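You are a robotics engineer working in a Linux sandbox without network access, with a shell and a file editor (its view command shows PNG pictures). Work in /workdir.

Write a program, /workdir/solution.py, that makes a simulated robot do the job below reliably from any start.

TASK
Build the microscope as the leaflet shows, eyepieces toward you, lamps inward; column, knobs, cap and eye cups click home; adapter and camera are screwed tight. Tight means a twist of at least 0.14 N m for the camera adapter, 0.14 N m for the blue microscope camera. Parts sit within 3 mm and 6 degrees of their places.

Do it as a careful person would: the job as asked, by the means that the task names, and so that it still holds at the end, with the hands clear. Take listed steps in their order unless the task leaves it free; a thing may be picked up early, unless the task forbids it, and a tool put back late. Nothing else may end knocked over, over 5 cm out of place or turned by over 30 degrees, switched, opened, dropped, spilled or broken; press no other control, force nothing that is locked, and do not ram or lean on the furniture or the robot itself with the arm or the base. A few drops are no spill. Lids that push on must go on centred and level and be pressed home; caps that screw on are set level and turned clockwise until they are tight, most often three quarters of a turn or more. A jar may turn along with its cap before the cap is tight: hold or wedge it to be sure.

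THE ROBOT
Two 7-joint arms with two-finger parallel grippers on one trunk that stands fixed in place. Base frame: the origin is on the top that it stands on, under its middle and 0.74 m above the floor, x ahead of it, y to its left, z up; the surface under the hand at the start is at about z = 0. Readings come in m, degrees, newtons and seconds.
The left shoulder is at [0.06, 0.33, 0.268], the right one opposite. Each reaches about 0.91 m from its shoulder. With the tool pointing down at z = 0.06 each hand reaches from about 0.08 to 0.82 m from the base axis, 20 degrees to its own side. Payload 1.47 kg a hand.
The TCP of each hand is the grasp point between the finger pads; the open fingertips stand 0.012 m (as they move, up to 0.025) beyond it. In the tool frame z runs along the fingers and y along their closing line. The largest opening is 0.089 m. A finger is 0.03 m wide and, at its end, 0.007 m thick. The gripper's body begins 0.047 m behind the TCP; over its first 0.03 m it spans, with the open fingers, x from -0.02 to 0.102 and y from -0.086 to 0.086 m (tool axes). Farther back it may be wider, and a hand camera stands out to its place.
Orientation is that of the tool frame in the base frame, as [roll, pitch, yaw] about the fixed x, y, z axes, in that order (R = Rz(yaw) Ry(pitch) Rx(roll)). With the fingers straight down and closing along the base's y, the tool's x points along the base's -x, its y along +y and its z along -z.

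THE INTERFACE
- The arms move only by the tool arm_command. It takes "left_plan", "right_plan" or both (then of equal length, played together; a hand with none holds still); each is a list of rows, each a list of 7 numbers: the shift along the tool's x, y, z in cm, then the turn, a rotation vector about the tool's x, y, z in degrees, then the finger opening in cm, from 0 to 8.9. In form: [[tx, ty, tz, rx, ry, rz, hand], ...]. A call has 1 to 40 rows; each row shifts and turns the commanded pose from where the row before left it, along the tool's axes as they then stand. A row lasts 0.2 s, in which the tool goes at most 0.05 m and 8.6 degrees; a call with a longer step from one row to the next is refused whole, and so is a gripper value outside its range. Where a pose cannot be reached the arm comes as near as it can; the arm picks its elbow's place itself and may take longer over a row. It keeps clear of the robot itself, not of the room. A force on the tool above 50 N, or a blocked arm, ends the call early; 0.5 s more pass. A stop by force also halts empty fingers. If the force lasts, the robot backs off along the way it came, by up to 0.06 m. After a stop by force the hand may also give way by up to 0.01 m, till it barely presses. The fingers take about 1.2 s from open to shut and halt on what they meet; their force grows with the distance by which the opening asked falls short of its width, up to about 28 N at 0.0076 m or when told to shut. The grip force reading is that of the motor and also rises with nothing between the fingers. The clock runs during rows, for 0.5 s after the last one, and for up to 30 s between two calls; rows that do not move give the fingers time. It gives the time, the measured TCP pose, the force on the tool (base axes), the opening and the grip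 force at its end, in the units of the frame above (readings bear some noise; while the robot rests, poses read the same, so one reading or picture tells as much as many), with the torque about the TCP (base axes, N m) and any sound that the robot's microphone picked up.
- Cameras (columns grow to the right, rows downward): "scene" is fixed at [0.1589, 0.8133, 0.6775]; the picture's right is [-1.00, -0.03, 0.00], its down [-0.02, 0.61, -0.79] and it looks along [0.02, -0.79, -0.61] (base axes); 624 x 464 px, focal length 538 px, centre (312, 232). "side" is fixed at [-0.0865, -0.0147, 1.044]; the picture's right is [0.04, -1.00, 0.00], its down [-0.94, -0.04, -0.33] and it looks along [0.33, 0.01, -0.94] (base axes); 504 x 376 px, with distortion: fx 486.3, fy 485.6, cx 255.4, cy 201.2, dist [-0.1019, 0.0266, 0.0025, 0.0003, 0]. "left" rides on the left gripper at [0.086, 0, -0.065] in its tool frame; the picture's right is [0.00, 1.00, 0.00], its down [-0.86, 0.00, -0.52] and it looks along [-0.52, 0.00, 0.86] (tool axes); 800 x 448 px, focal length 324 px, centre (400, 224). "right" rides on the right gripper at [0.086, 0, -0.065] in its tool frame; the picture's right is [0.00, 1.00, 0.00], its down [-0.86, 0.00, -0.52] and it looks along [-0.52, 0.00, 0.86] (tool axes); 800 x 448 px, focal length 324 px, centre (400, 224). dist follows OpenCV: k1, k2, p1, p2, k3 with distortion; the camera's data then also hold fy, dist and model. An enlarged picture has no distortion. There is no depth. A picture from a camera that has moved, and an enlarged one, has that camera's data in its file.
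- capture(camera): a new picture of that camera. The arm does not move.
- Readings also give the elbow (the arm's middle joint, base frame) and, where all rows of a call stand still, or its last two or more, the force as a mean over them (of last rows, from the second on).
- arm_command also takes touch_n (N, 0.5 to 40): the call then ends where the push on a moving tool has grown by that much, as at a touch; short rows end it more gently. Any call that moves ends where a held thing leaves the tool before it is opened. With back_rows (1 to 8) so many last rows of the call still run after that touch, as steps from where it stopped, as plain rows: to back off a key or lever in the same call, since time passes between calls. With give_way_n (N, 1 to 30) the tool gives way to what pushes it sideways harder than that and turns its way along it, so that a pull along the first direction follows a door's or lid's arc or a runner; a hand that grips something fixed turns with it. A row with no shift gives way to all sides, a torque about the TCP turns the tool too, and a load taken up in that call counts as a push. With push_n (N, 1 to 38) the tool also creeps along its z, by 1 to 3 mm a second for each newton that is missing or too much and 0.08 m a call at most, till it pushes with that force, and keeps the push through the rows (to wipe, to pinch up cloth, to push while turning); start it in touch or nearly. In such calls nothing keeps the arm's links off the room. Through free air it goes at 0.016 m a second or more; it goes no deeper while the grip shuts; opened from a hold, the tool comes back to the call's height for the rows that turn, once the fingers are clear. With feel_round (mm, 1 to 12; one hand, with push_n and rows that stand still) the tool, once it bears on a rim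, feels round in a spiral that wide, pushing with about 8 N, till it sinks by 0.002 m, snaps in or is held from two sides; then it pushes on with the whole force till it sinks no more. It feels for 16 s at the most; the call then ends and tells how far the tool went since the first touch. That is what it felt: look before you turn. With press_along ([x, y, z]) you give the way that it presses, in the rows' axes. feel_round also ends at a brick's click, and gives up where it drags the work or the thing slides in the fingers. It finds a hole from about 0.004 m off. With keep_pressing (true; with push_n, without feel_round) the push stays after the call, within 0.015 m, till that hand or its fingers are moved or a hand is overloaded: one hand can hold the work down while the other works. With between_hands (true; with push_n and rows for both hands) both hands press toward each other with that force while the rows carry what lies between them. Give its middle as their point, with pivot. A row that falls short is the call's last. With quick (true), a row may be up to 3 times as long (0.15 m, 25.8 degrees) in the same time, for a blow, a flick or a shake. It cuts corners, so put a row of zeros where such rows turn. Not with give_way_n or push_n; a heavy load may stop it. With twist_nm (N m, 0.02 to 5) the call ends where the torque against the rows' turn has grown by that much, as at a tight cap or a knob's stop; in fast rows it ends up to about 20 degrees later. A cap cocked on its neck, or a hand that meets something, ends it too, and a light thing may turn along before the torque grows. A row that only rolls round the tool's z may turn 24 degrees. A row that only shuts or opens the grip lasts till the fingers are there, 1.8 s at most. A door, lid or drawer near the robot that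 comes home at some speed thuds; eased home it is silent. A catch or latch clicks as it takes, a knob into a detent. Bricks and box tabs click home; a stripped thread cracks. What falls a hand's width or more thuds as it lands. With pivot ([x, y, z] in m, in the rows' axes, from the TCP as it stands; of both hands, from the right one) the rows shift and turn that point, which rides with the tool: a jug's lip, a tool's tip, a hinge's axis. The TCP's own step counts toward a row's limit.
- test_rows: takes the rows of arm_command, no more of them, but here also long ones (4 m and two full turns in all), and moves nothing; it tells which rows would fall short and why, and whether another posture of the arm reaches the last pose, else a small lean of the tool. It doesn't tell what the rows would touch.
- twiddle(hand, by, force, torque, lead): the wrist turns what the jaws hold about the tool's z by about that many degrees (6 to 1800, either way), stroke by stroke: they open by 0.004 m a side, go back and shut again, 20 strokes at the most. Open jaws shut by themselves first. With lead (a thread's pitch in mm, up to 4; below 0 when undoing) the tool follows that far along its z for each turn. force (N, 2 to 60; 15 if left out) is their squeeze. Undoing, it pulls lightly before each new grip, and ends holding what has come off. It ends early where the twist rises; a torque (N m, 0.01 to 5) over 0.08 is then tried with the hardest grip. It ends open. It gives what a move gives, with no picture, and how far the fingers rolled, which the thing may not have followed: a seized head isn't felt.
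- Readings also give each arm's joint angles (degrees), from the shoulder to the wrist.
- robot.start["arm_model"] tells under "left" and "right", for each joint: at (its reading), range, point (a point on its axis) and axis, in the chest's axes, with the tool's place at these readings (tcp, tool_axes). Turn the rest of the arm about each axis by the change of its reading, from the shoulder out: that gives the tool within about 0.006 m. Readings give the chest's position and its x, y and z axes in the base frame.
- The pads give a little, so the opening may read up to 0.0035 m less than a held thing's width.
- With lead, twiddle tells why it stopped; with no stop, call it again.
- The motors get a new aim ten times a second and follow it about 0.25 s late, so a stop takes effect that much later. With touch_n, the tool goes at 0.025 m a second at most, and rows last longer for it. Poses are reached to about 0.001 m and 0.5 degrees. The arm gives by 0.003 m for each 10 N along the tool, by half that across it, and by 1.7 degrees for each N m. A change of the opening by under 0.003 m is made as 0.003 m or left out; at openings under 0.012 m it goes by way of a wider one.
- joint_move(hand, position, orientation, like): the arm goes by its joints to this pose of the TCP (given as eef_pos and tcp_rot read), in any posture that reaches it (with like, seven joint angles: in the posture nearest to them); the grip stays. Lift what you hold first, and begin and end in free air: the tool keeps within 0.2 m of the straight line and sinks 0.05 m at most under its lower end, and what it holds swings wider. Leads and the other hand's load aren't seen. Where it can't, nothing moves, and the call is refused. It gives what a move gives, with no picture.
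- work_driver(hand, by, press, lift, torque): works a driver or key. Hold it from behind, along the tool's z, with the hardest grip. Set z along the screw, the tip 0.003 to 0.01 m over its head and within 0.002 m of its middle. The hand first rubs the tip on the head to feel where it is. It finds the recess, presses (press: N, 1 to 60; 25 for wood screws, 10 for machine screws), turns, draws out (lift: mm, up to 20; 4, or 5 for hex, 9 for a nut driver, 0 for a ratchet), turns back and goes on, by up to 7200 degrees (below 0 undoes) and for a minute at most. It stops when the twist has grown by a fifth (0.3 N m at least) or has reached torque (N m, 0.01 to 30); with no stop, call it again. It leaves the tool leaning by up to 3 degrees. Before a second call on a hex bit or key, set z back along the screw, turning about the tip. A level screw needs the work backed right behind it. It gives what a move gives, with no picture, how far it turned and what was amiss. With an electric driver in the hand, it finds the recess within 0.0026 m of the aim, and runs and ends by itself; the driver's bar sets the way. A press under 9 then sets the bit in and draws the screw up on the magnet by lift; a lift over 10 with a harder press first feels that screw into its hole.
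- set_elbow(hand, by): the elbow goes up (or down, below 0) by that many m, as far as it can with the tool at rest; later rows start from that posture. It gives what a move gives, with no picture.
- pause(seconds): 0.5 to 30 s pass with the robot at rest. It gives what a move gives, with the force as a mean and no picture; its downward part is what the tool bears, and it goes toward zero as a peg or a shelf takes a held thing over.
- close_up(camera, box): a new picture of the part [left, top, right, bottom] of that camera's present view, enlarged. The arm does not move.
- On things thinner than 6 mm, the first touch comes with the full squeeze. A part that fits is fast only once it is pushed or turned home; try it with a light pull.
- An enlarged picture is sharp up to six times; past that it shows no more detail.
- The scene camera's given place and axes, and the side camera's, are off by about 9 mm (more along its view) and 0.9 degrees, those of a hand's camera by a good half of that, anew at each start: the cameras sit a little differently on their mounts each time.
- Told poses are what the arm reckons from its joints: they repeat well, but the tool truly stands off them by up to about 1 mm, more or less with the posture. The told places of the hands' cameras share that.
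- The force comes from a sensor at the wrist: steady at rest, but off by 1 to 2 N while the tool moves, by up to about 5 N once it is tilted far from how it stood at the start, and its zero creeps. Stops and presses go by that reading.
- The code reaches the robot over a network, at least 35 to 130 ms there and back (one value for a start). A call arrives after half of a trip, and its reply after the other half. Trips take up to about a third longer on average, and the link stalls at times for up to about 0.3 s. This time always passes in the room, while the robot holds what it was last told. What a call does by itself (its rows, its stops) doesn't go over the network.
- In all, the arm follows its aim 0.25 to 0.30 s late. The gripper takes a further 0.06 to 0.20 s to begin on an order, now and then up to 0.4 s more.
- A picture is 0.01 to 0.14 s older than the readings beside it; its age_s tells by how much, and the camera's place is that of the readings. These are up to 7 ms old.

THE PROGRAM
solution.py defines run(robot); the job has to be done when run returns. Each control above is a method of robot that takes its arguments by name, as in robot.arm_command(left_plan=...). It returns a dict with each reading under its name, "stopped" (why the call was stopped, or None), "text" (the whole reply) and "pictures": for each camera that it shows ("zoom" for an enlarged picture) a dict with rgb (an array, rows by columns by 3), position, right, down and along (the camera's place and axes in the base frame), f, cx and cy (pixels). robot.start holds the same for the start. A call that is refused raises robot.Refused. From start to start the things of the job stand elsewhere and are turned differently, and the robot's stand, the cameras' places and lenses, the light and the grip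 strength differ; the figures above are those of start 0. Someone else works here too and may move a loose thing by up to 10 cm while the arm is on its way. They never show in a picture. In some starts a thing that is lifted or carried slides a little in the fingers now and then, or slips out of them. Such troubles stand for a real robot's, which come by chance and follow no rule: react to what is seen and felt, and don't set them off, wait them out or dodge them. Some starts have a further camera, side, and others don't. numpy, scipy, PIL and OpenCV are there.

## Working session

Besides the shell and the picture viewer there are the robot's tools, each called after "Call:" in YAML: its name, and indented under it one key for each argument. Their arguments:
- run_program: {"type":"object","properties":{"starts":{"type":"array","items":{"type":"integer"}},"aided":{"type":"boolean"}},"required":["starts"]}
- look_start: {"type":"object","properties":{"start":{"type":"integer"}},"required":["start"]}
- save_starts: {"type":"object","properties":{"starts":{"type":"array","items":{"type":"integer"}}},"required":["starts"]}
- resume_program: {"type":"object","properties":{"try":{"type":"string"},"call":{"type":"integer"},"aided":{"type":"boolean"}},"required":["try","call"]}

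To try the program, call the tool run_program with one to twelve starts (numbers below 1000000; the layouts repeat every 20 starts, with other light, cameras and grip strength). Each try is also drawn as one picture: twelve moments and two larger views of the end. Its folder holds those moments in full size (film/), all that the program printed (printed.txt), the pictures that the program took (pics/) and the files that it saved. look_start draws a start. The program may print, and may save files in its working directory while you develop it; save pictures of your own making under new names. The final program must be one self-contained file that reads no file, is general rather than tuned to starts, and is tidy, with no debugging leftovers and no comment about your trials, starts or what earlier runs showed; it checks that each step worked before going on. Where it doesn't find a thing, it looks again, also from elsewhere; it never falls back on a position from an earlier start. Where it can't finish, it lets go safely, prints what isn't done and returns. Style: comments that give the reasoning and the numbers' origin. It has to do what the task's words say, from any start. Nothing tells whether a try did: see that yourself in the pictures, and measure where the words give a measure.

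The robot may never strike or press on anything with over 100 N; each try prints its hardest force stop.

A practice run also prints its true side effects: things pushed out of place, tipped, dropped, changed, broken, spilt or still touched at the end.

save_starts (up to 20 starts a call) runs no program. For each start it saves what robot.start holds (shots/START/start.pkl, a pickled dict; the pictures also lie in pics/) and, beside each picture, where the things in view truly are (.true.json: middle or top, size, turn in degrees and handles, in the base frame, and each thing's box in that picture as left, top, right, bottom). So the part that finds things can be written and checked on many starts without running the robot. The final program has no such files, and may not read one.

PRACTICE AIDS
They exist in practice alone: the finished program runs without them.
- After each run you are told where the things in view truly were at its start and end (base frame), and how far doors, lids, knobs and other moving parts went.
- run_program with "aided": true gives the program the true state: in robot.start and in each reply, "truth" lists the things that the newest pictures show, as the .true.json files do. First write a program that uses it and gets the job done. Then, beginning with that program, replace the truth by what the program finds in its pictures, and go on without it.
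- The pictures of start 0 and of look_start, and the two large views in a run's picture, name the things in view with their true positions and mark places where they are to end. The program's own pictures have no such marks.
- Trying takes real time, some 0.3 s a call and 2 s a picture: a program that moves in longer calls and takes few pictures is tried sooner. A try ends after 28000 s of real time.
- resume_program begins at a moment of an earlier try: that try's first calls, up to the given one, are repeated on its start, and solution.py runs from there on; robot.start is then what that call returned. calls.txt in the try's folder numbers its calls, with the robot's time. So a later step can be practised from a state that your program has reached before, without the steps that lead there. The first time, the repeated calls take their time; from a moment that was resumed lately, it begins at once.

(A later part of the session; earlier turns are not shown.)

```bash
cd /workdir; sed -n 1,400p src/p8_job.py
```

```text
# ----------------------------------------------------------------------------------------
# The job.
# ----------------------------------------------------------------------------------------

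RESTS, CLICKS, SCREWS, WAITS = range(4)   # how a part is made fast; a knob waits for its fellow


class Seat:
    """Where a part belongs: `at` in the frame of what it's `on`. It goes in by `depth`."""

    def __init__(self, name, kind, on, at, depth, finish=RESTS):
        self.name, self.kind, self.on, self.at, self.depth, self.finish = name, kind, on, at, depth, finish
        # The optics hang far out in front of the column, and a few newtons more unclick it.
        self.steadied = kind in (OBJECTIVE, HEAD, ADAPTER, CAMERA, EYEPIECE, CUP)


SIDES = (("left", 1), ("right", -1))
STEPS = [
    Seat("stage plate", PLATE, "base", shift(), 4),
    *[Seat(f"{side} clip", CLIP, "base", shift(38, 34 * y, 1) @ turn(z=35 * y), 9) for side, y in SIDES[::-1]],
    Seat("column", COLUMN, "base", shift(113), 26, CLICKS),
    Seat("spacer", SPACER, "column", shift(z=26), 152),
    Seat("focus arm", ARM, "column", shift(z=68), 110),
    *[Seat(f"{side} knob", KNOB, "focus arm", shift(-30, 27.5 * y, 22) @ turn(z=90 * y), 9.5, WAITS)
      for side, y in SIDES],
    Seat("column cap", CAP, "column", shift(z=170), 8, CLICKS),
    *[Seat(f"{side} lamp", LAMP, "base", shift(-6, 68 * y) @ turn(z=90 * y), 18) for side, y in SIDES],
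    Seat("objective", OBJECTIVE, "focus arm", shift(-113, 0, 2), 40),
    Seat("head", HEAD, "objective", shift(z=30), 22),
    Seat("camera adapter", ADAPTER, "head", PORT, 6, SCREWS),
    Seat("camera", CAMERA, "camera adapter", shift(z=26), 6, SCREWS),
    *[Seat(f"{side} eyepiece", EYEPIECE, "head", TUBES[side] @ shift(z=-21), 21) for side, _ in SIDES],
    *[Seat(f"{side} eye cup", CUP, f"{side} eyepiece", shift(z=42), 7, CLICKS) for side, _ in SIDES],
]
SEATS = {seat.name: seat for seat in STEPS}

# Spots on the head's sides: pushed on a flank it swings with the focus arm, on a tube's cheek it turns.
FLANKS = {side: (0, 27.8 * y, 48) for side, y in SIDES}
CHEEKS = {side: apply(TUBES[side], (0, 15.4 * y, -7)) for side, y in SIDES}

SPARE = 14     # the fingers open this much wider than what they take
TIGHT = 0.2    # N m: the task's 0.14, and three times the noise of the torque reading
TRIES = 8
NO_ROOM = 50   # the cost of a grasp that would hit something
HEMMED_IN = 8  # that of one with 1.5 mm of room
GONE = "isn't to be seen in its place"


@functools.lru_cache
def hand_points(width):
    """Points on the fingers, open and shut on this width, and on the rest of the hand."""
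    return np.vstack([fingers(width + SPARE).skin(5), fingers(width).skin(5)]), palm(width + SPARE).skin(10)


def column_grasp(hand):
    """The tool in the column's frame: from the hand's own side and nearly level, between the focus
    arm and the cap, with the camera underneath and out of the other hand's way."""
    side = hand.chain.side
    return shift(0, -5 * side, 143) @ facing_down(90 * side) @ turn(y=-75) @ shift(z=-fingertip(20))


class Job(Bench):
    def __init__(self, robot):
        super().__init__(robot)
        self.built = {"base": self.base}
        self.busy = self.hands[0]   # the other hand is parked, or steadies the column
        self.barred = []            # hands and grasps that led nowhere in this step
        self.postures = {}          # those that have been worked out
        self.doubts = []            # what couldn't be made sure of
        self.unheard = 0            # clicks that were given up on

    def home(self, seat):
        """The pose of a seat, as its parent was last seen."""
        return self.built[seat.on].pose @ seat.at

    def seated(self, seat):
        return self.home(seat) @ turn(y=-seat.kind.sags)

    def square_up(self):
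        """Notes each built part as its seat holds it. That tells its depth and its tilt better than
        a picture does, and leaves it 2 mm of play at most."""
        self.place(self.base, shift(*self.base.pose[:2, 3], BASE.stand) @ turn(z=heading(self.base.pose)))
        for seat in STEPS[:len(self.built) - 1]:
            part, kind = self.built[seat.name], seat.kind
            error, middle = inv(self.seated(seat)) @ part.pose, kind.model.middle
            aside = np.clip(apply(error, middle) - middle, -2, 2) * (1 - kind.way)
            yaw = wrap(heading(error), kind.repeat) if kind.repeat else 0
            self.place(part, self.seated(seat) @ shift(*(middle + aside)) @ turn(z=yaw) @ shift(*-middle))

    # --- Choosing a grasp ---

    def kept_free(self, seat):
        """The room that either hand needs to steady the column during this step."""
        return [(model, self.built["column"].pose @ column_grasp(hand))
                for hand in self.hands for model in (fingers(20), palm(20)) if seat.steadied]

    def crowding(self, part, pose, grasp, up, beside=()):
        """The cost of how little room a grasp has, with the part in this pose and a little way up."""
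        tool, (tips, back) = pose @ grasp.tool, hand_points(grasp.width)
        tips, back = apply(tool, tips), apply(tool, back)
        room = back[:, 2].min() - TRAY
        if room < 0 or tips[:, 2].min() < TRAY + 0.5:
            return NO_ROOM
        room = min(room, clearance(back, [(part.kind.model, pose)]))
        for rise in (0, 40):
            if room >= 0:
                room = clearance(np.vstack([tips, back]) + rise * up, [*self.bodies(part), *beside], min(room, 10))
        return max(0, (10 - room) / 3) ** 2 + NO_ROOM * (room < 0)

    def choose(self, parts, grasps, ends, outward, seat=None):
        """Which of these parts to take, with which hand and grasp, and to which of these poses,
        which are come to from outward: the choice with most room at both ends, the easiest
        postures and the least change of hands."""
        crowded, options, best = {}, [], (NO_ROOM,)
        beside = self.kept_free(seat) if seat else []

        def once(known, label, tool, work, *arguments):
            key = label, *np.round(tool[:3].ravel(), 1)
            if key not in known:
                known[key] = work(*arguments)
            return known[key]

        def posture(hand, tool, approach):
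            return once(self.postures, (hand, *approach), tool, hand.chain.posture, [shift(*approach) @ tool, tool])

        for part, grasp in itertools.product(parts, grasps):
            first, crowding = part.pose @ grasp.tool, self.crowding(part, part.pose, grasp, part.up)
            for end in ends if crowding < NO_ROOM else ():
                last = end @ grasp.tool
                slant = sum((max(0, 135 - lean(tool)) / 15) ** 2 for tool in (first, last))
                cost = grasp.cost + crowding + slant + 0.3 * (wrap(heading(first) - heading(last)) / 180) ** 2
                options.append((cost, part, grasp, end, first, last))

        for cost, part, grasp, end, first, last in sorted(options, key=lambda option: option[0]):
            if cost < best[0]:
                cost += once(crowded, grasp.width, last, self.crowding, part, end, grasp, outward / norm(outward), beside)
            for hand in self.hands if cost < best[0] else ():
                taking = posture(hand, first, 100 * part.up)
                setting = taking and posture(hand, last, outward)
                if setting:
                    across = max(0, -hand.chain.side * first[1, 3]) / 120   # the other arm may be in the way
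                    total = (cost + taking[0] + setting[0] + across ** 2 + 0.5 * (hand is not self.busy)
                             + 3 * bool(beside and hand.steadying)
                             + 10 * self.barred.count((hand, grasp.tool.tobytes())))
                    if seat and seat.finish == SCREWS:   # the first stroke should be a long one
                        total += 8 * (1 - hand.chain.stroke(setting[1][-1]) / 350) ** 2
                    if total < best[0]:
                        best = total, part, hand, grasp, end
        if best[0] >= NO_ROOM:
            raise NoRoom("there's no room to take it or to set it in")
        return best[1:]

    # --- Taking a part ---

    def sees(self, part, shots):
        """Measures a part that the hand is coming to. Unless it stands flat it may lean a little."""
        if part.fallen:
            spread = (3, 3, 2, 5, 5, 5)
        else:
            spread = (3, 3, 0.7, *[0.7 if part.kind.holder or part.seat else 0.05] * 2, 4)
        return self.measure(part, shots, shift(*part.pose[:3, 3]), spread)

    def come_over(self, hand, part, grasp, opening, steadied=False):
        """Brings the hand over a part and looks at it. Gives the shot, if the part is still there."""
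        other, self.busy = self.other(hand), hand
        hand.withdraw()
        if steadied:
            self.steady(other)
        elif not (other.steadying and self.on_own_side(hand, part.pose)):
            self.park(other)
        hand.grip(opening)
        self.travel(hand, shift(*(70 * part.up)) @ part.pose @ grasp.tool, part.pose @ grasp.tool)
        hand.way_out = [hand.pose]
        shot = hand.look(apply(part.pose, part.kind.model.skin(10)))
        return shot if self.sees(part, [shot]) else None

    def on_own_side(self, hand, pose):
        return hand.chain.side * (pose[1, 3] - self.base.pose[1, 3]) > 100

    def pick(self, hand, part, grasp):
        """Grasps a part and lifts it free. It's looked at from above and again between the fingers,
        since someone may have moved it meanwhile."""
        far = self.come_over(hand, part, grasp, grasp.width + SPARE)
        if far:
            tool = part.pose @ grasp.tool
            stopped = hand.move(shift(*(55 * part.up)) @ tool, tool, stride=5, touch_n=6)
            near = hand.look(apply(part.pose, part.kind.model.skin(10)))
        if not (far and self.sees(part, [near]) and self.sees(part, [far, near])):
            part.lose(part.pose)
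            raise Failure("it isn't where it was seen")
        self.barred.append((hand, grasp.tool.tobytes()))
        if stopped:
            raise Failure("the hand met something on its way down")
        if norm((inv(hand.pose) @ part.pose @ grasp.tool)[:3, 3]) > 1.2:
            hand.reach(part.pose @ grasp.tool, stride=2)

        hand.grip(part.kind.squeezed)
        if not -5 < hand.width - grasp.width < 3:
            width = hand.width
            hand.grip(grasp.width + SPARE)
            part.lose(part.pose)
            raise Failure(f"the fingers closed to {width:.0f} mm instead of {grasp.width:.0f}")
        # The pads centre it and square it, but leave it as it is along their faces.
        hand.hold = twist(untwist(inv(hand.pose) @ part.pose @ grasp.tool) * (1, 0, 1, 0, 1, 0)) @ inv(grasp.tool)
        if part.seat:
            way, length = part.pose[:3, :3] @ part.kind.way, part.seat.depth
        else:
            way, length = UP, part.kind.sunk * (not part.fallen)
            part.source = part.pose
        seat, part.pose, part.seat, hand.part, hand.slipped = part.seat, None, None, part, False
        if hand.nudge(way, [4] * (int(length / 4) + 2), touch_n=25):
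            self.let_go(hand, seat)
            raise Failure("it doesn't come away")
        hand.way_out = []

    def take(self, seat):
        """Takes a part for this seat, once it's found, stands upright and has room round it."""
        kind = seat.kind
        parts = [thing for thing in self.things if thing.kind is kind and thing.parent is None]
        for part in parts:
            if part.pose is None:
                self.find_again(part)
            for _ in range(4):
                if part.fallen:
                    self.set_up(part)
            if part.fallen:
                raise Failure("it can't be stood up")
            if not (part.seat or kind.holder) and self.least_crowding(part, part.pose) > HEMMED_IN:
                self.shove(part)
        parts = [part for part in parts if part.seat is seat] or parts   # one that sits wrong is in the way
        home = self.home(seat) @ shift(*(kind.way * (kind.drops + 1)))
        outward = home[:3, :3] @ (kind.way * (seat.depth + 20) + 70 * UP)
        part, hand, grasp, end = self.choose(parts, kind.grasps, [home @ spin for spin in kind.turns], outward, seat)
        part.turned, part.chances = inv(home) @ end, 2
        self.pick(hand, part, grasp)

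    # --- Parts that have fallen, or are hemmed in ---

    def free_places(self, part, tilt):
        """Poses with this tilt in which a part can be put down. There's sure to be tray where it was
        laid out itself, and where those were that have been built in; the most open spots serve."""
        if part.kind is CLIP and not tilt:   # it stands only in its holder
            return [part.laid @ turn(z=yaw) for yaw in range(0, 360, 45)]
        skin, others = part.kind.model.skin(8), self.bodies(part)
        spots = [np.r_[apply(thing.laid, thing.kind.model.middle)[:2], 0] for thing in self.things
                 if (thing is part or thing.parent) and not thing.kind.holder]
        spots = spots or [np.r_[part.laid[:2, 3], 0]]
        spots.sort(key=lambda spot: -clearance([spot + 20 * UP], others, 120) + norm(spot - part.laid[:3, 3]) / 20)
        poses = [shift(*spot) @ turn(z=yaw) @ rest for spot in spots[:3] for yaw in range(0, 360, 45)
                 for rest in part.kind.rests(TRAY, [tilt], 90)]
        return [pose for pose in poses if clearance(apply(pose, skin), others) > 5]

    def set_up(self, part):
        """Stands a fallen part up. Where the hand can't tip it so far at one go, it's laid on its side
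        in a place from where it can; and where it can't be taken at all, it's dragged into the open."""
        lies, upright = part.pose, self.free_places(part, 0)
        if part.kind is KNOB:   # it's round about a level axis
            upright = [end @ spin for end in upright for spin in KNOB.spins[::2]]

        def move(start, ends):
            part.pose = start
            try:
                return self.choose([part], part.grasps, ends, 45 * UP)
            except NoRoom:
                return None
            finally:
                part.pose = lies

        choice = move(lies, upright)
        for pose in self.free_places(part, 90) if self.least_crowding(part, lies) < NO_ROOM else ():
            if not choice:
                choice = move(lies, [pose @ spin for spin in part.kind.spins])
                choice = choice and move(pose, upright) and choice
        if choice:
            self.lay(*choice)
        else:
            self.shove(part)

    def lay(self, part, hand, grasp, end):
        part.chances = 0
        self.pick(hand, part, grasp)
        part.source = end
        self.put_back(hand)

    def least_crowding(self, part, pose, grasps=None):
        return min([NO_ROOM] + [self.crowding(part, pose, grasp, UP) for grasp in grasps or part.grasps])

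    def shove(self, part):
        """Drags a part to where there's room round it, with shut fingertips on its top."""
        skin, others = apply(part.pose, part.kind.model.skin(5)), self.bodies(part)
        gap, holds = min(1, clearance(skin, others) - 2), part.grasps[::len(part.grasps) // 40 + 1]

        def cost(way):
            if min(clearance(skin + share * way, others) for share in np.linspace(0.2, 1, 5)) < gap:
                return np.inf
            end = shift(*way) @ part.pose   # where it was laid out there is tray under it
            return self.least_crowding(part, end, holds) + (norm(way) + norm(end[:3, 3] - part.laid[:3, 3])) / 40

        way = min((length * turn(z=yaw)[:3, 0] for length in (15, 30, 45, 60) for yaw in ANY_WAY), key=cost)
        top = skin[skin[:, 2] > skin[:, 2].max() - 1].mean(0)
        presses = [Grasp(inv(part.pose) @ shift(*top) @ facing_down(yaw), 0, 0) for yaw in ANY_WAY]
        _, hand, grasp, _ = self.choose([part], presses, [shift(*way) @ part.pose], 70 * UP)
        if not self.come_over(hand, part, grasp, 0):
            part.lose(part.pose)
            raise Failure("it isn't where it was seen")
        self.touch_down(hand, part, grasp)
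        hand.way_out = [shift(*(way + 70 * UP)) @ hand.pose]
        hand.move(shift(*way) @ hand.pose, stride=3, push_n=5)
        part.pose = shift(*way) @ part.pose
        hand.withdraw()

    def touch_down(self, hand, part, grasp):
        hand.reach(shift(*(10 * part.up)) @ part.pose @ grasp.tool, stride=5, touch_n=6)
        hand.move(shift(*(-4 * part.up)) @ part.pose @ grasp.tool, stride=1, touch_n=3)

    # --- Setting it in ---

    def check_hold(self, hand, shot=None):
        """Measures how the part lies between the pads. There it can only slide and swing, and roll by
        some 4 degrees if it's held by a round piece. Gives the share of its edges that were met."""
        kind = hand.part.kind
        shot = shot or hand.look(apply(hand.pose @ hand.hold, kind.model.skin(10)))
        frame, roll = shot.tool, 0.2
        if kind.rolls is not None:
            piece = hand.hold @ kind.rolls
            frame, roll = frame @ shift(*piece[:3, 3]) @ turn(y=np.degrees(np.arctan2(piece[0, 2], piece[2, 2]))), 4

        def fitted(pose, spread, **options):
            return refine(kind.model, pose, [shot], frame, (*spread, roll), self.bodies(), **options)

        rolled = [frame @ turn(z=angle) @ inv(frame) @ shot.tool @ hand.hold for angle in (0, 4, -4) if abs(angle) <= roll]
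        best, met = max((fitted(pose, (0.4, 0.3, 0.4, 0.2, 0.5), reaches=(2, 1, 0.5, 0.5)) for pose in rolled),
                        key=lambda found: found[1])
        hold = inv(shot.tool) @ best
        for swung, slid in itertools.product((0, 10, -10), (0, 4, 8, 12, -4)):
            if met < 0.85:
                pose, pose_met = fitted(shift(z=-slid) @ shot.tool @ turn(y=swung) @ hold, (2, 0.3, 3, 0.3, 6))
                if pose_met > max(met, SURE) + 0.1:
                    best, met = pose, pose_met
        hand.hold = inv(shot.tool) @ best
        return met

    def let_go(self, hand, seat=None):
        """Opens the fingers and backs away from what they held."""
        part, hand.part = hand.part, None
        part.pose, part.seat = hand.pose @ hand.hold, seat
        hand.grip(hand.width + SPARE - 2 + (3 if part.kind.squeezed else 0))
        hand.way_out = [shift(*(part.up * max(70, part.seat.depth if part.seat else 0))) @ hand.pose]

    def steady(self, hand):
        """Takes hold of the column and leans on it. Its click comes undone at about 1.7 N m, and the optics'
        weight makes up to 1.3 of that. Drawing it back by 10 N bears as much; pushing down keeps the base put."""
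        column = self.built["column"]
        if not hand.steadying:
            self.other(hand).withdraw()
            hand.withdraw()
            hand.grip(40)
            tool = column.pose @ column_grasp(hand)
            self.travel(hand, tool @ shift(z=-55), tool)
            hand.way_out = [hand.pose]
            shot = hand.look(points_round(apply(column.pose, (0, 0, 143)), 35))
            seen, met = refine(COLUMN.model, column.pose, [shot], column.pose, (2, *[0.1] * 5), self.bodies(column))
            hand.reach((seen if met > SURE else column.pose) @ shift(1) @ column_grasp(hand), stride=5, touch_n=4)
            hand.idle = hand.force
            hand.grip(0)
            if abs(hand.width - 20) > 4:
                hand.grip(40)
                raise Failure("the fingers missed the column")
            hand.steadying = True
        load = 10 * column.pose[:3, 0] - 13 * UP
        if self.link.sounds[-1:] == ["pop"]:   # if that was the column, it clicks home again at 17 to 20 N
            hand.bear(load - 10 * UP, hand.idle, 0.22)
        hand.bear(load, hand.idle, 0.22)
        # Unless the robot is told to keep it up, the push is let off whenever the other hand is stopped.
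        hand.rest(keep_pressing=True, **hand.pushing(load / norm(load), norm(load) - hand.idle @ load / norm(load)))

    def sees_parent(self, seat, shots):
        """Measures what the seat is on."""
        parent = self.built[seat.on]
        mouth = self.home(seat) @ shift(*(seat.kind.way * seat.depth))
        return self.measure(parent, shots, shift(*mouth[:3, 3]), (3, 3, 0.7, 0.1, 0.1, 1))

    def put(self, hand, seat):
        """Carries the part to its seat, sets it in, makes it fast and lets go of it."""
        part, kind = hand.part, seat.kind

        def held(out, up=0):   # a part that sags would jam, so it goes in tipped the other way
            return self.home(seat) @ part.turned @ shift(*(kind.way * out + up * UP)) @ turn(y=1.5 * kind.sags)

        def tool(out, up=0):
            return held(out, up) @ inv(hand.hold)

        def about_mouth():
            return apply(self.home(seat), points_round(kind.way * seat.depth, 40))

        other = self.other(hand)
        self.square_up()
        if not other.steadying:
```

```bash
cd /workdir; sed -n 400,830p src/p8_job.py
```

```text
        if not other.steadying:
            self.park(other)
        # The steep view from far tells where the seat is, and the slanted one from near how high.
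        above = tool(seat.depth + 20, 70)
        view = self.viewpoint(hand, self.built[seat.on], above, about_mouth().mean(0), self.kept_free(seat))
        self.travel(hand, view, above, tool(0))
        if seat.steadied:
            self.steady(other)
        shots = [hand.look(about_mouth())]
        if not self.sees_parent(seat, shots):
            self.find_stand()
            raise Failure(f"the {seat.on} isn't where it was")
        hand.reach(tool(seat.depth + 20, 65))
        hand.way_out = [hand.pose]
        hand.reach(tool(seat.depth + 20, 40), tool(seat.depth + 18), stride=5, touch_n=6)
        shots.append(hand.look([*about_mouth(), *apply(hand.pose @ hand.hold, kind.model.skin(10))]))
        self.sees_parent(seat, shots)
        self.check_hold(hand, shots[-1])
        hand.reach(tool(seat.depth + 11), stride=3, touch_n=5)
        hand.way_out.insert(0, hand.pose)
        if kind.squeezed:   # rubber settles between the pads, so it's measured once more
            self.check_hold(hand)
        way = self.home(seat)[:3, :3] @ kind.way
        if seat.finish == SCREWS:
            hand.creep(tool(seat.depth + 2), way)
            self.screw(hand, way)
        else:
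            self.slide_in(hand, held(kind.drops), way, seat.depth - kind.drops, kind.slack)
        if seat.finish == CLICKS and not kind.squeezed:   # a soft part would slide up between the pads
            self.push(hand, -way, kind.clicks_at, 1)
        self.let_go(hand, seat)
        part.parent, self.built[seat.name] = self.built[seat.on], part
        self.square_up()
        hand.withdraw()

    def slide_in(self, hand, home, way, depth, slack):
        """Slides the part to this pose, from over a mouth that lies `depth` out along the way. The arm
        follows a quarter of a second late, so it creeps wherever a touch is to be expected."""
        gentle = hand.part.kind.gentle

        def off():
            return (hand.pose @ hand.hold)[:3, 3] - home[:3, 3]

        def over_mouth(gap, aside=0):
            return shift(*((depth + gap) * way + aside)) @ home @ inv(hand.hold)

        def on_rim():
            return off() @ way > max(slack, depth - 4)

        def arrived():
            return -5 < off() @ way < slack and norm(np.cross(off(), way)) < 7

        def lower(touch):
            out, rows = off() @ way, []
            while out > -6:
                rows.append(4 if 9 < out < depth - 4 else 1)
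                out -= rows[-1]
            hand.nudge(-way, rows, touch_n=touch)

        hand.creep(over_mouth(2), way)
        lower(gentle)
        if on_rim():   # it may have shifted between the pads
            hand.nudge(way, [3] * 3)
            self.check_hold(hand)
            hand.reach(over_mouth(10), stride=3)
            hand.creep(over_mouth(2), way)
            lower(gentle)
        for angle in (0, 180, 60, 240, 120, 300):
            if on_rim():   # it's tried a little to each side
                hand.nudge(way, [2] * 2)
                hand.creep(over_mouth(1.5, apply(turn(*(way * angle)), 1.3 * np.cross(way, home[:3, 1]))), way, 2)
                lower(gentle)
        if on_rim():   # then the robot feels round, which rocks the stand more
            hand.rest(feel_round=4, **hand.pushing(-way, gentle))
            lower(gentle)
        for tilt in (0, 1.4, -2.8, 1.4):
            if not arrived():
                self.check_hold(hand)
            if off() @ way > slack and not on_rim():   # it jams if it's cocked, so it's rocked under a light push
                pivot = hand.pose @ shift(*hand.hold[:3, 3])
                if tilt:
                    hand.move(pivot @ turn(y=tilt) @ inv(pivot) @ hand.pose, stride=0.5, **hand.pushing(-way, gentle / 2))
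                lower(gentle + 1)
        if not arrived():
            raise Failure(f"it ends {norm(off()):.0f} mm from home")

    def put_back(self, hand):
        """Sets the part down on the tray, or in its holder there."""
        part = hand.part
        sunk = part.kind.sunk * (norm(part.source[:3, 3] - part.laid[:3, 3]) < 5)

        def tool(up):
            return shift(z=up) @ part.source @ inv(hand.hold)

        if not self.on_own_side(hand, part.source):
            self.park(self.other(hand))
        self.travel(hand, tool(sunk + 40), tool(0))
        hand.way_out = [hand.pose]
        self.check_hold(hand)
        hand.move(tool(sunk + 11), stride=4, touch_n=6)
        with contextlib.suppress(Failure):   # wherever it has come to bear, it's looked at before it's taken again
            self.slide_in(hand, part.source, UP, sunk, 3)
        self.let_go(hand)
        part.pose = part.kind.righted(part.source)
        hand.withdraw()

    # --- Making it fast ---

    def unclicked(self):
        """How many of the joints that click have not been heard to, or have been heard to come undone."""
        finishes = [SEATS[name].finish for name in self.built if name in SEATS]
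        due = finishes.count(CLICKS) + 2 * (finishes.count(WAITS) == 2)
        return due - self.link.sounds.count("snap") + self.link.sounds.count("pop") - self.unheard

    def push(self, hand, way, forces, coming=0):
        """Presses harder and harder till something clicks, unless all is clicked already, with
        so many clicks coming besides. After each stop the hand eases off by itself."""
        snaps = self.link.sounds.count("snap")
        for force in forces:
            if self.unclicked() + coming > 0 and self.link.sounds.count("snap") == snaps:
                hand.nudge(way, [1] * int(4 + 0.7 * force), touch_n=force)   # arm and stand give 0.6 mm a newton

    def press(self, seat):
        """Presses a part that sits in its seat home, with the fingertips."""
        part = self.built[seat.name]
        _, hand, grasp, _ = self.choose([part], seat.kind.presses, [part.pose], 70 * part.up, seat)
        if not self.come_over(hand, part, grasp, grasp.width, seat.steadied):
            self.find_stand()
            self.look_for_stray(seat)
            raise Failure(f"the {seat.name} {GONE}")
        self.barred.append((hand, grasp.tool.tobytes()))
        self.touch_down(hand, part, grasp)
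        # A tube stands off the head's axis, so a push along it would turn the head; this one aims inward.
        inward = self.base.pose[:3, 1] * apply(inv(self.base.pose), part.pose[:3, 3])[1] / -300
        self.push(hand, inward - part.up, [force + 4 for force in seat.kind.clicks_at])
        hand.withdraw()
        self.square_up()

    def press_knobs(self):
        """Presses both knobs home at once. Pressed from one side, the base would slide away, so
        each hand's shut fingers lean on one knob's face and the two pushes are kept alike."""
        knobs = [self.built[f"{hand.name} knob"] for hand in self.hands]
        ways = [-knob.pose[:3, 0] for knob in knobs]

        def tool(knob, out, up=0):
            return (knob.pose @ shift(17.5 + out, 0, up) @ facing_down() @ turn(y=-30)
                    @ shift(PAD, 0, -fingertip(0)))

        def advance(*steps):
            self.link.call("arm_command", **{
                f"{hand.name}_plan": hand.rows([np.r_[hand.pose[:3, :3].T @ way * length, 0, 0, 0] for length in lengths])
                for hand, way, lengths in zip(self.hands, ways, steps)})

        for hand, knob in sorted(zip(self.hands, knobs), key=lambda pair: pair[0] is not self.busy):
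            hand.grip(0)
            self.travel(hand, tool(knob, 50, 40), tool(knob, 0))
            hand.way_out = [tool(knob, 35)]
        for hand, knob, way in zip(self.hands, knobs, ways):
            hand.reach(tool(knob, 8))
            hand.nudge(way, [1] * 14, touch_n=2)
        for _ in range(30):
            pushes = np.array([-hand.force @ way for hand, way in zip(self.hands, ways)])
            if self.unclicked() <= 0 or pushes.max() > 32:
                break
            advance(*[(step, 0, 0) for step in 0.8 + np.clip(0.15 * (pushes[::-1] - pushes), -0.8, 0.8)])
        advance(*[[-2] * 10] * 2)
        for hand in self.hands:
            hand.withdraw()

    def secure(self, seat):
        """Presses what may not be clicked till all is. That is this step's part, unless something
        was last heard to come undone: that is most likely the column."""
        top = SEATS["column cap" if "column cap" in self.built else "column"]
        own = [seat] if seat.finish in (CLICKS, WAITS) else []
        for suspect in own * (self.link.sounds[-1:] != ["pop"]) + [top, *own, top, SEATS["right knob"]]:
            if self.unclicked() > 0 and suspect.name in self.built:
                self.press_knobs() if suspect.finish == WAITS else self.press(suspect)
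        if self.unclicked() > 0:
            self.doubts.append(f"a click is missing since the {seat.name}")
        self.unheard += self.unclicked()

    def screw(self, hand, way):
        """Sets the part on its thread and turns it, stroke by stroke, till it's tight. The least
        offset from the thread's axis would rock the stand, so the part finds the thread by itself,
        between loosened fingers, and the wrist gives way while it turns."""
        def roll(step, count, **options):
            return hand.send([(0, 0, 0, 0, 0, step)] * int(count), **options)

        def take_hold():
            hand.grip(0)
            if hand.width < width - 5:
                hand.part.lose(hand.pose)
                hand.part = None
                hand.grip(width + SPARE)
                raise Failure("it's gone from its thread")

        def tighten():
            """The head sits loose in the objective, and turns along at 0.009 N m for each newton that it
            bears; it weighs 5 N. The thread is 22 mm behind its axis, so a push to the left holds it, too."""
            hand.bear(3 * self.base.pose[:3, 1] - 14 * way, idle_force, 0.45)
            for _ in range(12):
                roll(1, 2)
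                twist_now = hand.reading("moment") @ way - idle_twist
                if twist_now > TIGHT:
                    break
            hand.bear(np.zeros(3), idle_force, 0.45)
            return twist_now > TIGHT

        width = hand.width
        hand.grip(width + 4)
        hand.nudge(-way, [1] * 4)
        idle_force, idle_twist, height = hand.force, hand.reading("moment") @ way, hand.pose[2, 3]
        take_hold()
        turned, caught = 0, False
        for _ in range(12):
            if hand.chain.stroke(hand.joints) < 70:
                if not caught and not hand.nudge(way, [0.5] * 12, touch_n=2):
                    raise Failure("it doesn't catch its thread")
                caught = True
                back, pose = 90 * int((hand.chain.stroke(-hand.joints) - 10) / 90), hand.pose
                hand.grip(1.3 * width + 8)   # clear of a square's corners
                roll(-22.5, back / 22.5)
                hand.reach(shift(z=height - turned / 360 - pose[2, 3]) @ pose @ turn(z=-back))   # 1 mm a turn
                take_hold()
            ahead = hand.chain.stroke(hand.joints)
            # Running down takes about 0.04 N m; then the twist rises by 0.015 N m a degree.
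            stopped = roll(4, (ahead - 40) / 4, push_n=2, give_way_n=1.5, twist_nm=0.08)
            turned += ahead - hand.chain.stroke(hand.joints)
            if stopped and tighten():
                if turned > 250:
                    return
                roll(-6, turned / 6 + 5)
                raise Failure("it jams at the start of its thread")
        self.doubts.append(f"the {hand.part.kind.name} doesn't get tight")

    # --- Checking, and trying again ---

    def misfit(self, seat, shots):
        """What these shots show to be wrong with a part in its seat. The limits are the task's
        3 mm and 6 degrees, less what a measurement may be off."""
        part = self.built[seat.name]
        pose = part.pose
        self.sees_parent(seat, shots)
        part.pose = pose
        if not self.measure(part, shots, pose, (1, 1, 1, 0.7, 0.7, 3)):
            return GONE
        error = inv(self.seated(seat)) @ part.pose
        # Its depth was felt as it went in, and a picture from along its way tells that less well.
        off = norm((apply(error, seat.kind.model.middle) - seat.kind.model.middle) * (1 - 0.4 * seat.kind.way))
        if seat.kind in (CLIP, LAMP) and abs(heading(error)) > 3.5:
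            return f"is turned by {heading(error):.0f} degrees"
        if off > (2.6 if seat.finish == RESTS else 5) or lean(error) > 4:
            return f"sits {off:.1f} mm and {lean(error):.0f} degrees off"
        return None

    def confirm(self, hand, seat):
        """Looks at the part now that the fingers are off it, and from the side too if it seems wrong."""
        part, start = self.built[seat.name], hand.pose
        around = apply(part.pose, points_round(part.kind.model.middle, part.kind.model.radius + 12))
        shots = [hand.look(around)]
        wrong = self.misfit(seat, shots)
        for aside in (50, -50) if wrong else ():
            pose = start @ shift(0, aside, -25)
            if hand.chain.posture([start, pose]) and self.room_at(hand, pose) > 15:
                hand.reach(pose)
                return self.misfit(seat, shots + [hand.look(around)])
        return wrong

    def look_for_stray(self, seat):
        """If the last part that was built is found lying about, its step begins anew."""
        part, stray = self.built[seat.name], Thing(seat.kind)
        if seat is STEPS[len(self.built) - 2] and self.look_round(stray, part.pose):
            del self.built[seat.name]
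            part.pose, part.seat, part.parent = stray.pose, None, None
            raise Failure("it has fallen out of its place")

    def astray(self):
        """How far the head is turned anticlockwise, and how far it stands to the left of the stage.
        It sits loose in the objective, and the focus arm has a degree of play on the column."""
        error = inv(self.base.pose) @ self.built["head"].pose
        return heading(error), error[1, 3]

    def look_at_head(self):
        """Measures the head against the base, in one picture from in front and above. Gives whether it's there."""
        hand, head = self.busy, self.built["head"]
        poses = {yaw: self.base.pose @ shift(-10, 0, 340) @ facing_down(180 + yaw) for yaw in (0, 30, -30, 60, -60)}
        yaw = min(poses, key=lambda yaw: (hand.chain.posture([poses[yaw]]) or [np.inf])[0] + abs(yaw) / 30)
        self.travel(hand, poses[yaw])
        shots = [hand.look([*apply(head.pose, HEAD.model.skin(20)), *apply(self.base.pose, points_round(UP, 80))])]
        self.measure(self.base, shots, self.base.pose, (1, 1, 0.3, 0.01, 0.01, 0.3))
        return self.measure(head, shots, head.pose, (1.5, 1.5, 0.7, 0.1, 0.1, 3))

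    def nudge_head(self, hand, spot, beyond):
        """Pushes with shut fingers on a spot on the head's side, till that is so far beyond where it belongs."""
        head, side, (turned, aside) = self.built["head"], hand.chain.side, self.astray()
        straight = head.pose @ shift(0, -aside) @ turn(z=-turned)
        tool = straight @ shift(*spot) @ facing_down(75 * side) @ turn(y=-78) @ shift(PAD, 0, -fingertip(0))
        tool = tool @ shift(z=clearance(apply(tool, fingers(0).skin(2)), [(HEAD.model, straight)]))
        sticks_out = max(0, side * apply(inv(straight) @ head.pose, spot)[1] - abs(spot[1]))
        self.busy = hand
        self.steady(self.other(hand))
        hand.grip(0)
        self.travel(hand, tool @ shift(z=-50 - sticks_out), tool)
        hand.way_out = [hand.pose]
        hand.reach(tool @ shift(z=-8 - sticks_out), stride=5, touch_n=3)
        hand.move(tool @ shift(z=beyond), stride=1, touch_n=8)
        hand.withdraw()

    def straighten_head(self, seat):
        """Screwing, and pushing into the tubes, may have turned the head or swung it aside.
        A push that falls short is made deeper the next time: the stand gives, too."""
        pushed = []
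        for _ in range(6):
            if seat is STEPS[-1]:   # in the end it has to stand so with the hands off
                self.other(self.busy).withdraw()
            self.secure(seat)
            self.find_stand()
            turned, aside = self.astray()
            if abs(turned) > 3:
                hand, spots = self.hands[int(turned > 0)], CHEEKS
            elif abs(aside) > 2.2:
                hand, spots = self.hands[int(aside < 0)], FLANKS
            else:
                return
            pushed.append((hand, spots is CHEEKS))
            self.nudge_head(hand, spots[hand.name], pushed.count(pushed[-1]) * (1.5 if spots is CHEEKS else 0.7))
        self.doubts.append("the head may not stand straight")

    def find_stand(self):
        """Finds the base again, and with it all that is built on it."""
        if "head" in self.built and self.look_at_head():
            return
        self.fixtures.append(UNSEEN)
        try:
            shots = self.sweep(spots_round(self.base.pose), points_round(apply(self.base.pose, (20, 0, 60)), 130))
        finally:
            self.fixtures.pop()
        if shots and not self.measure(self.base, shots, self.base.pose, (3, 3, 0.5, 0.01, 0.01, 2)):
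            for pose in Overview(shots).find(BASE, []):
                self.place(self.base, pose)
        self.square_up()
        if "head" in self.built:
            self.measure(self.built["head"], shots, self.built["head"].pose, (2, 2, 1, 0.1, 0.1, 5))

    def recover(self, hand):
        """Brings a hand into free air and sees whether it still has its part. A part that keeps
        missing its seat is put back, to be taken in another way."""
        part, pose, slipped = hand.part, hand.pose, hand.slipped
        hand.slipped = False
        try:
            hand.withdraw()
            if part:
                hand.rest()
                # The fingers don't shut on rubber, so there only a look tells.
                if hand.width < 3 or part.kind.squeezed and self.check_hold(hand) < 0.5:
                    part.lose(pose)
                    hand.part = None
                    return
                part.chances -= not slipped
                if part.chances <= 0:
                    self.put_back(hand)
        except Failure as failure:
            print(f"While backing out: {failure}.")

    def do(self, seat):
        """One step of the leaflet, tried again where it goes wrong."""
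        self.barred.clear()
        retakes = 2
        for _ in range(TRIES):
            try:
                if seat.name not in self.built:
                    if not self.busy.part:
                        self.take(seat)
                    self.put(self.busy, seat)
                    wrong = self.confirm(self.busy, seat)
                    if wrong == GONE:
                        self.look_for_stray(seat)
                    elif wrong and seat.finish in (RESTS, WAITS) and retakes and self.unclicked() <= 0:
                        retakes -= 1
                        self.built.pop(seat.name).parent = None
                        raise Failure(f"it {wrong}")
                    if wrong and seat.finish in (RESTS, SCREWS):   # of the others the click tells
                        self.doubts.append(f"the {seat.name} {wrong}")
                    self.square_up()
                self.secure(seat)
                if seat.name in ("head", "camera", STEPS[-1].name):
                    self.straighten_head(seat)
                return
            except DeadEnd:
                raise
            except Failure as failure:
                print(f"The {seat.name}: {failure}.")
                for hand in (self.busy, self.other(self.busy)):
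                    self.recover(hand)
        raise Failure(f"the {seat.name} couldn't be fitted in {TRIES} tries")

    def clear_hands(self):
        """Puts down what is still held, and takes both hands away."""
        for hand in (self.busy, self.other(self.busy)):
            try:
                if hand.part:
                    self.put_back(hand)
                self.park(hand)
            except Failure as failure:
                print(f"The {hand.name} hand stays where it is: {failure}.")


def run(robot):
    job = Job(robot)
    try:
        job.survey()
        for seat in STEPS:
            job.do(seat)
    except Failure as failure:
        print(f"Stopping: {failure}.")
    job.clear_hands()
    if job.unclicked() > 0:
        job.doubts.append("something was heard to come undone in the end")
    undone = [seat.name for seat in STEPS if seat.name not in job.built]
    print(f"Not done: {', '.join(undone)}." if undone else "All parts are fitted.")
    for doubt in job.doubts:
        print(f"Not sure: {doubt}.")
```

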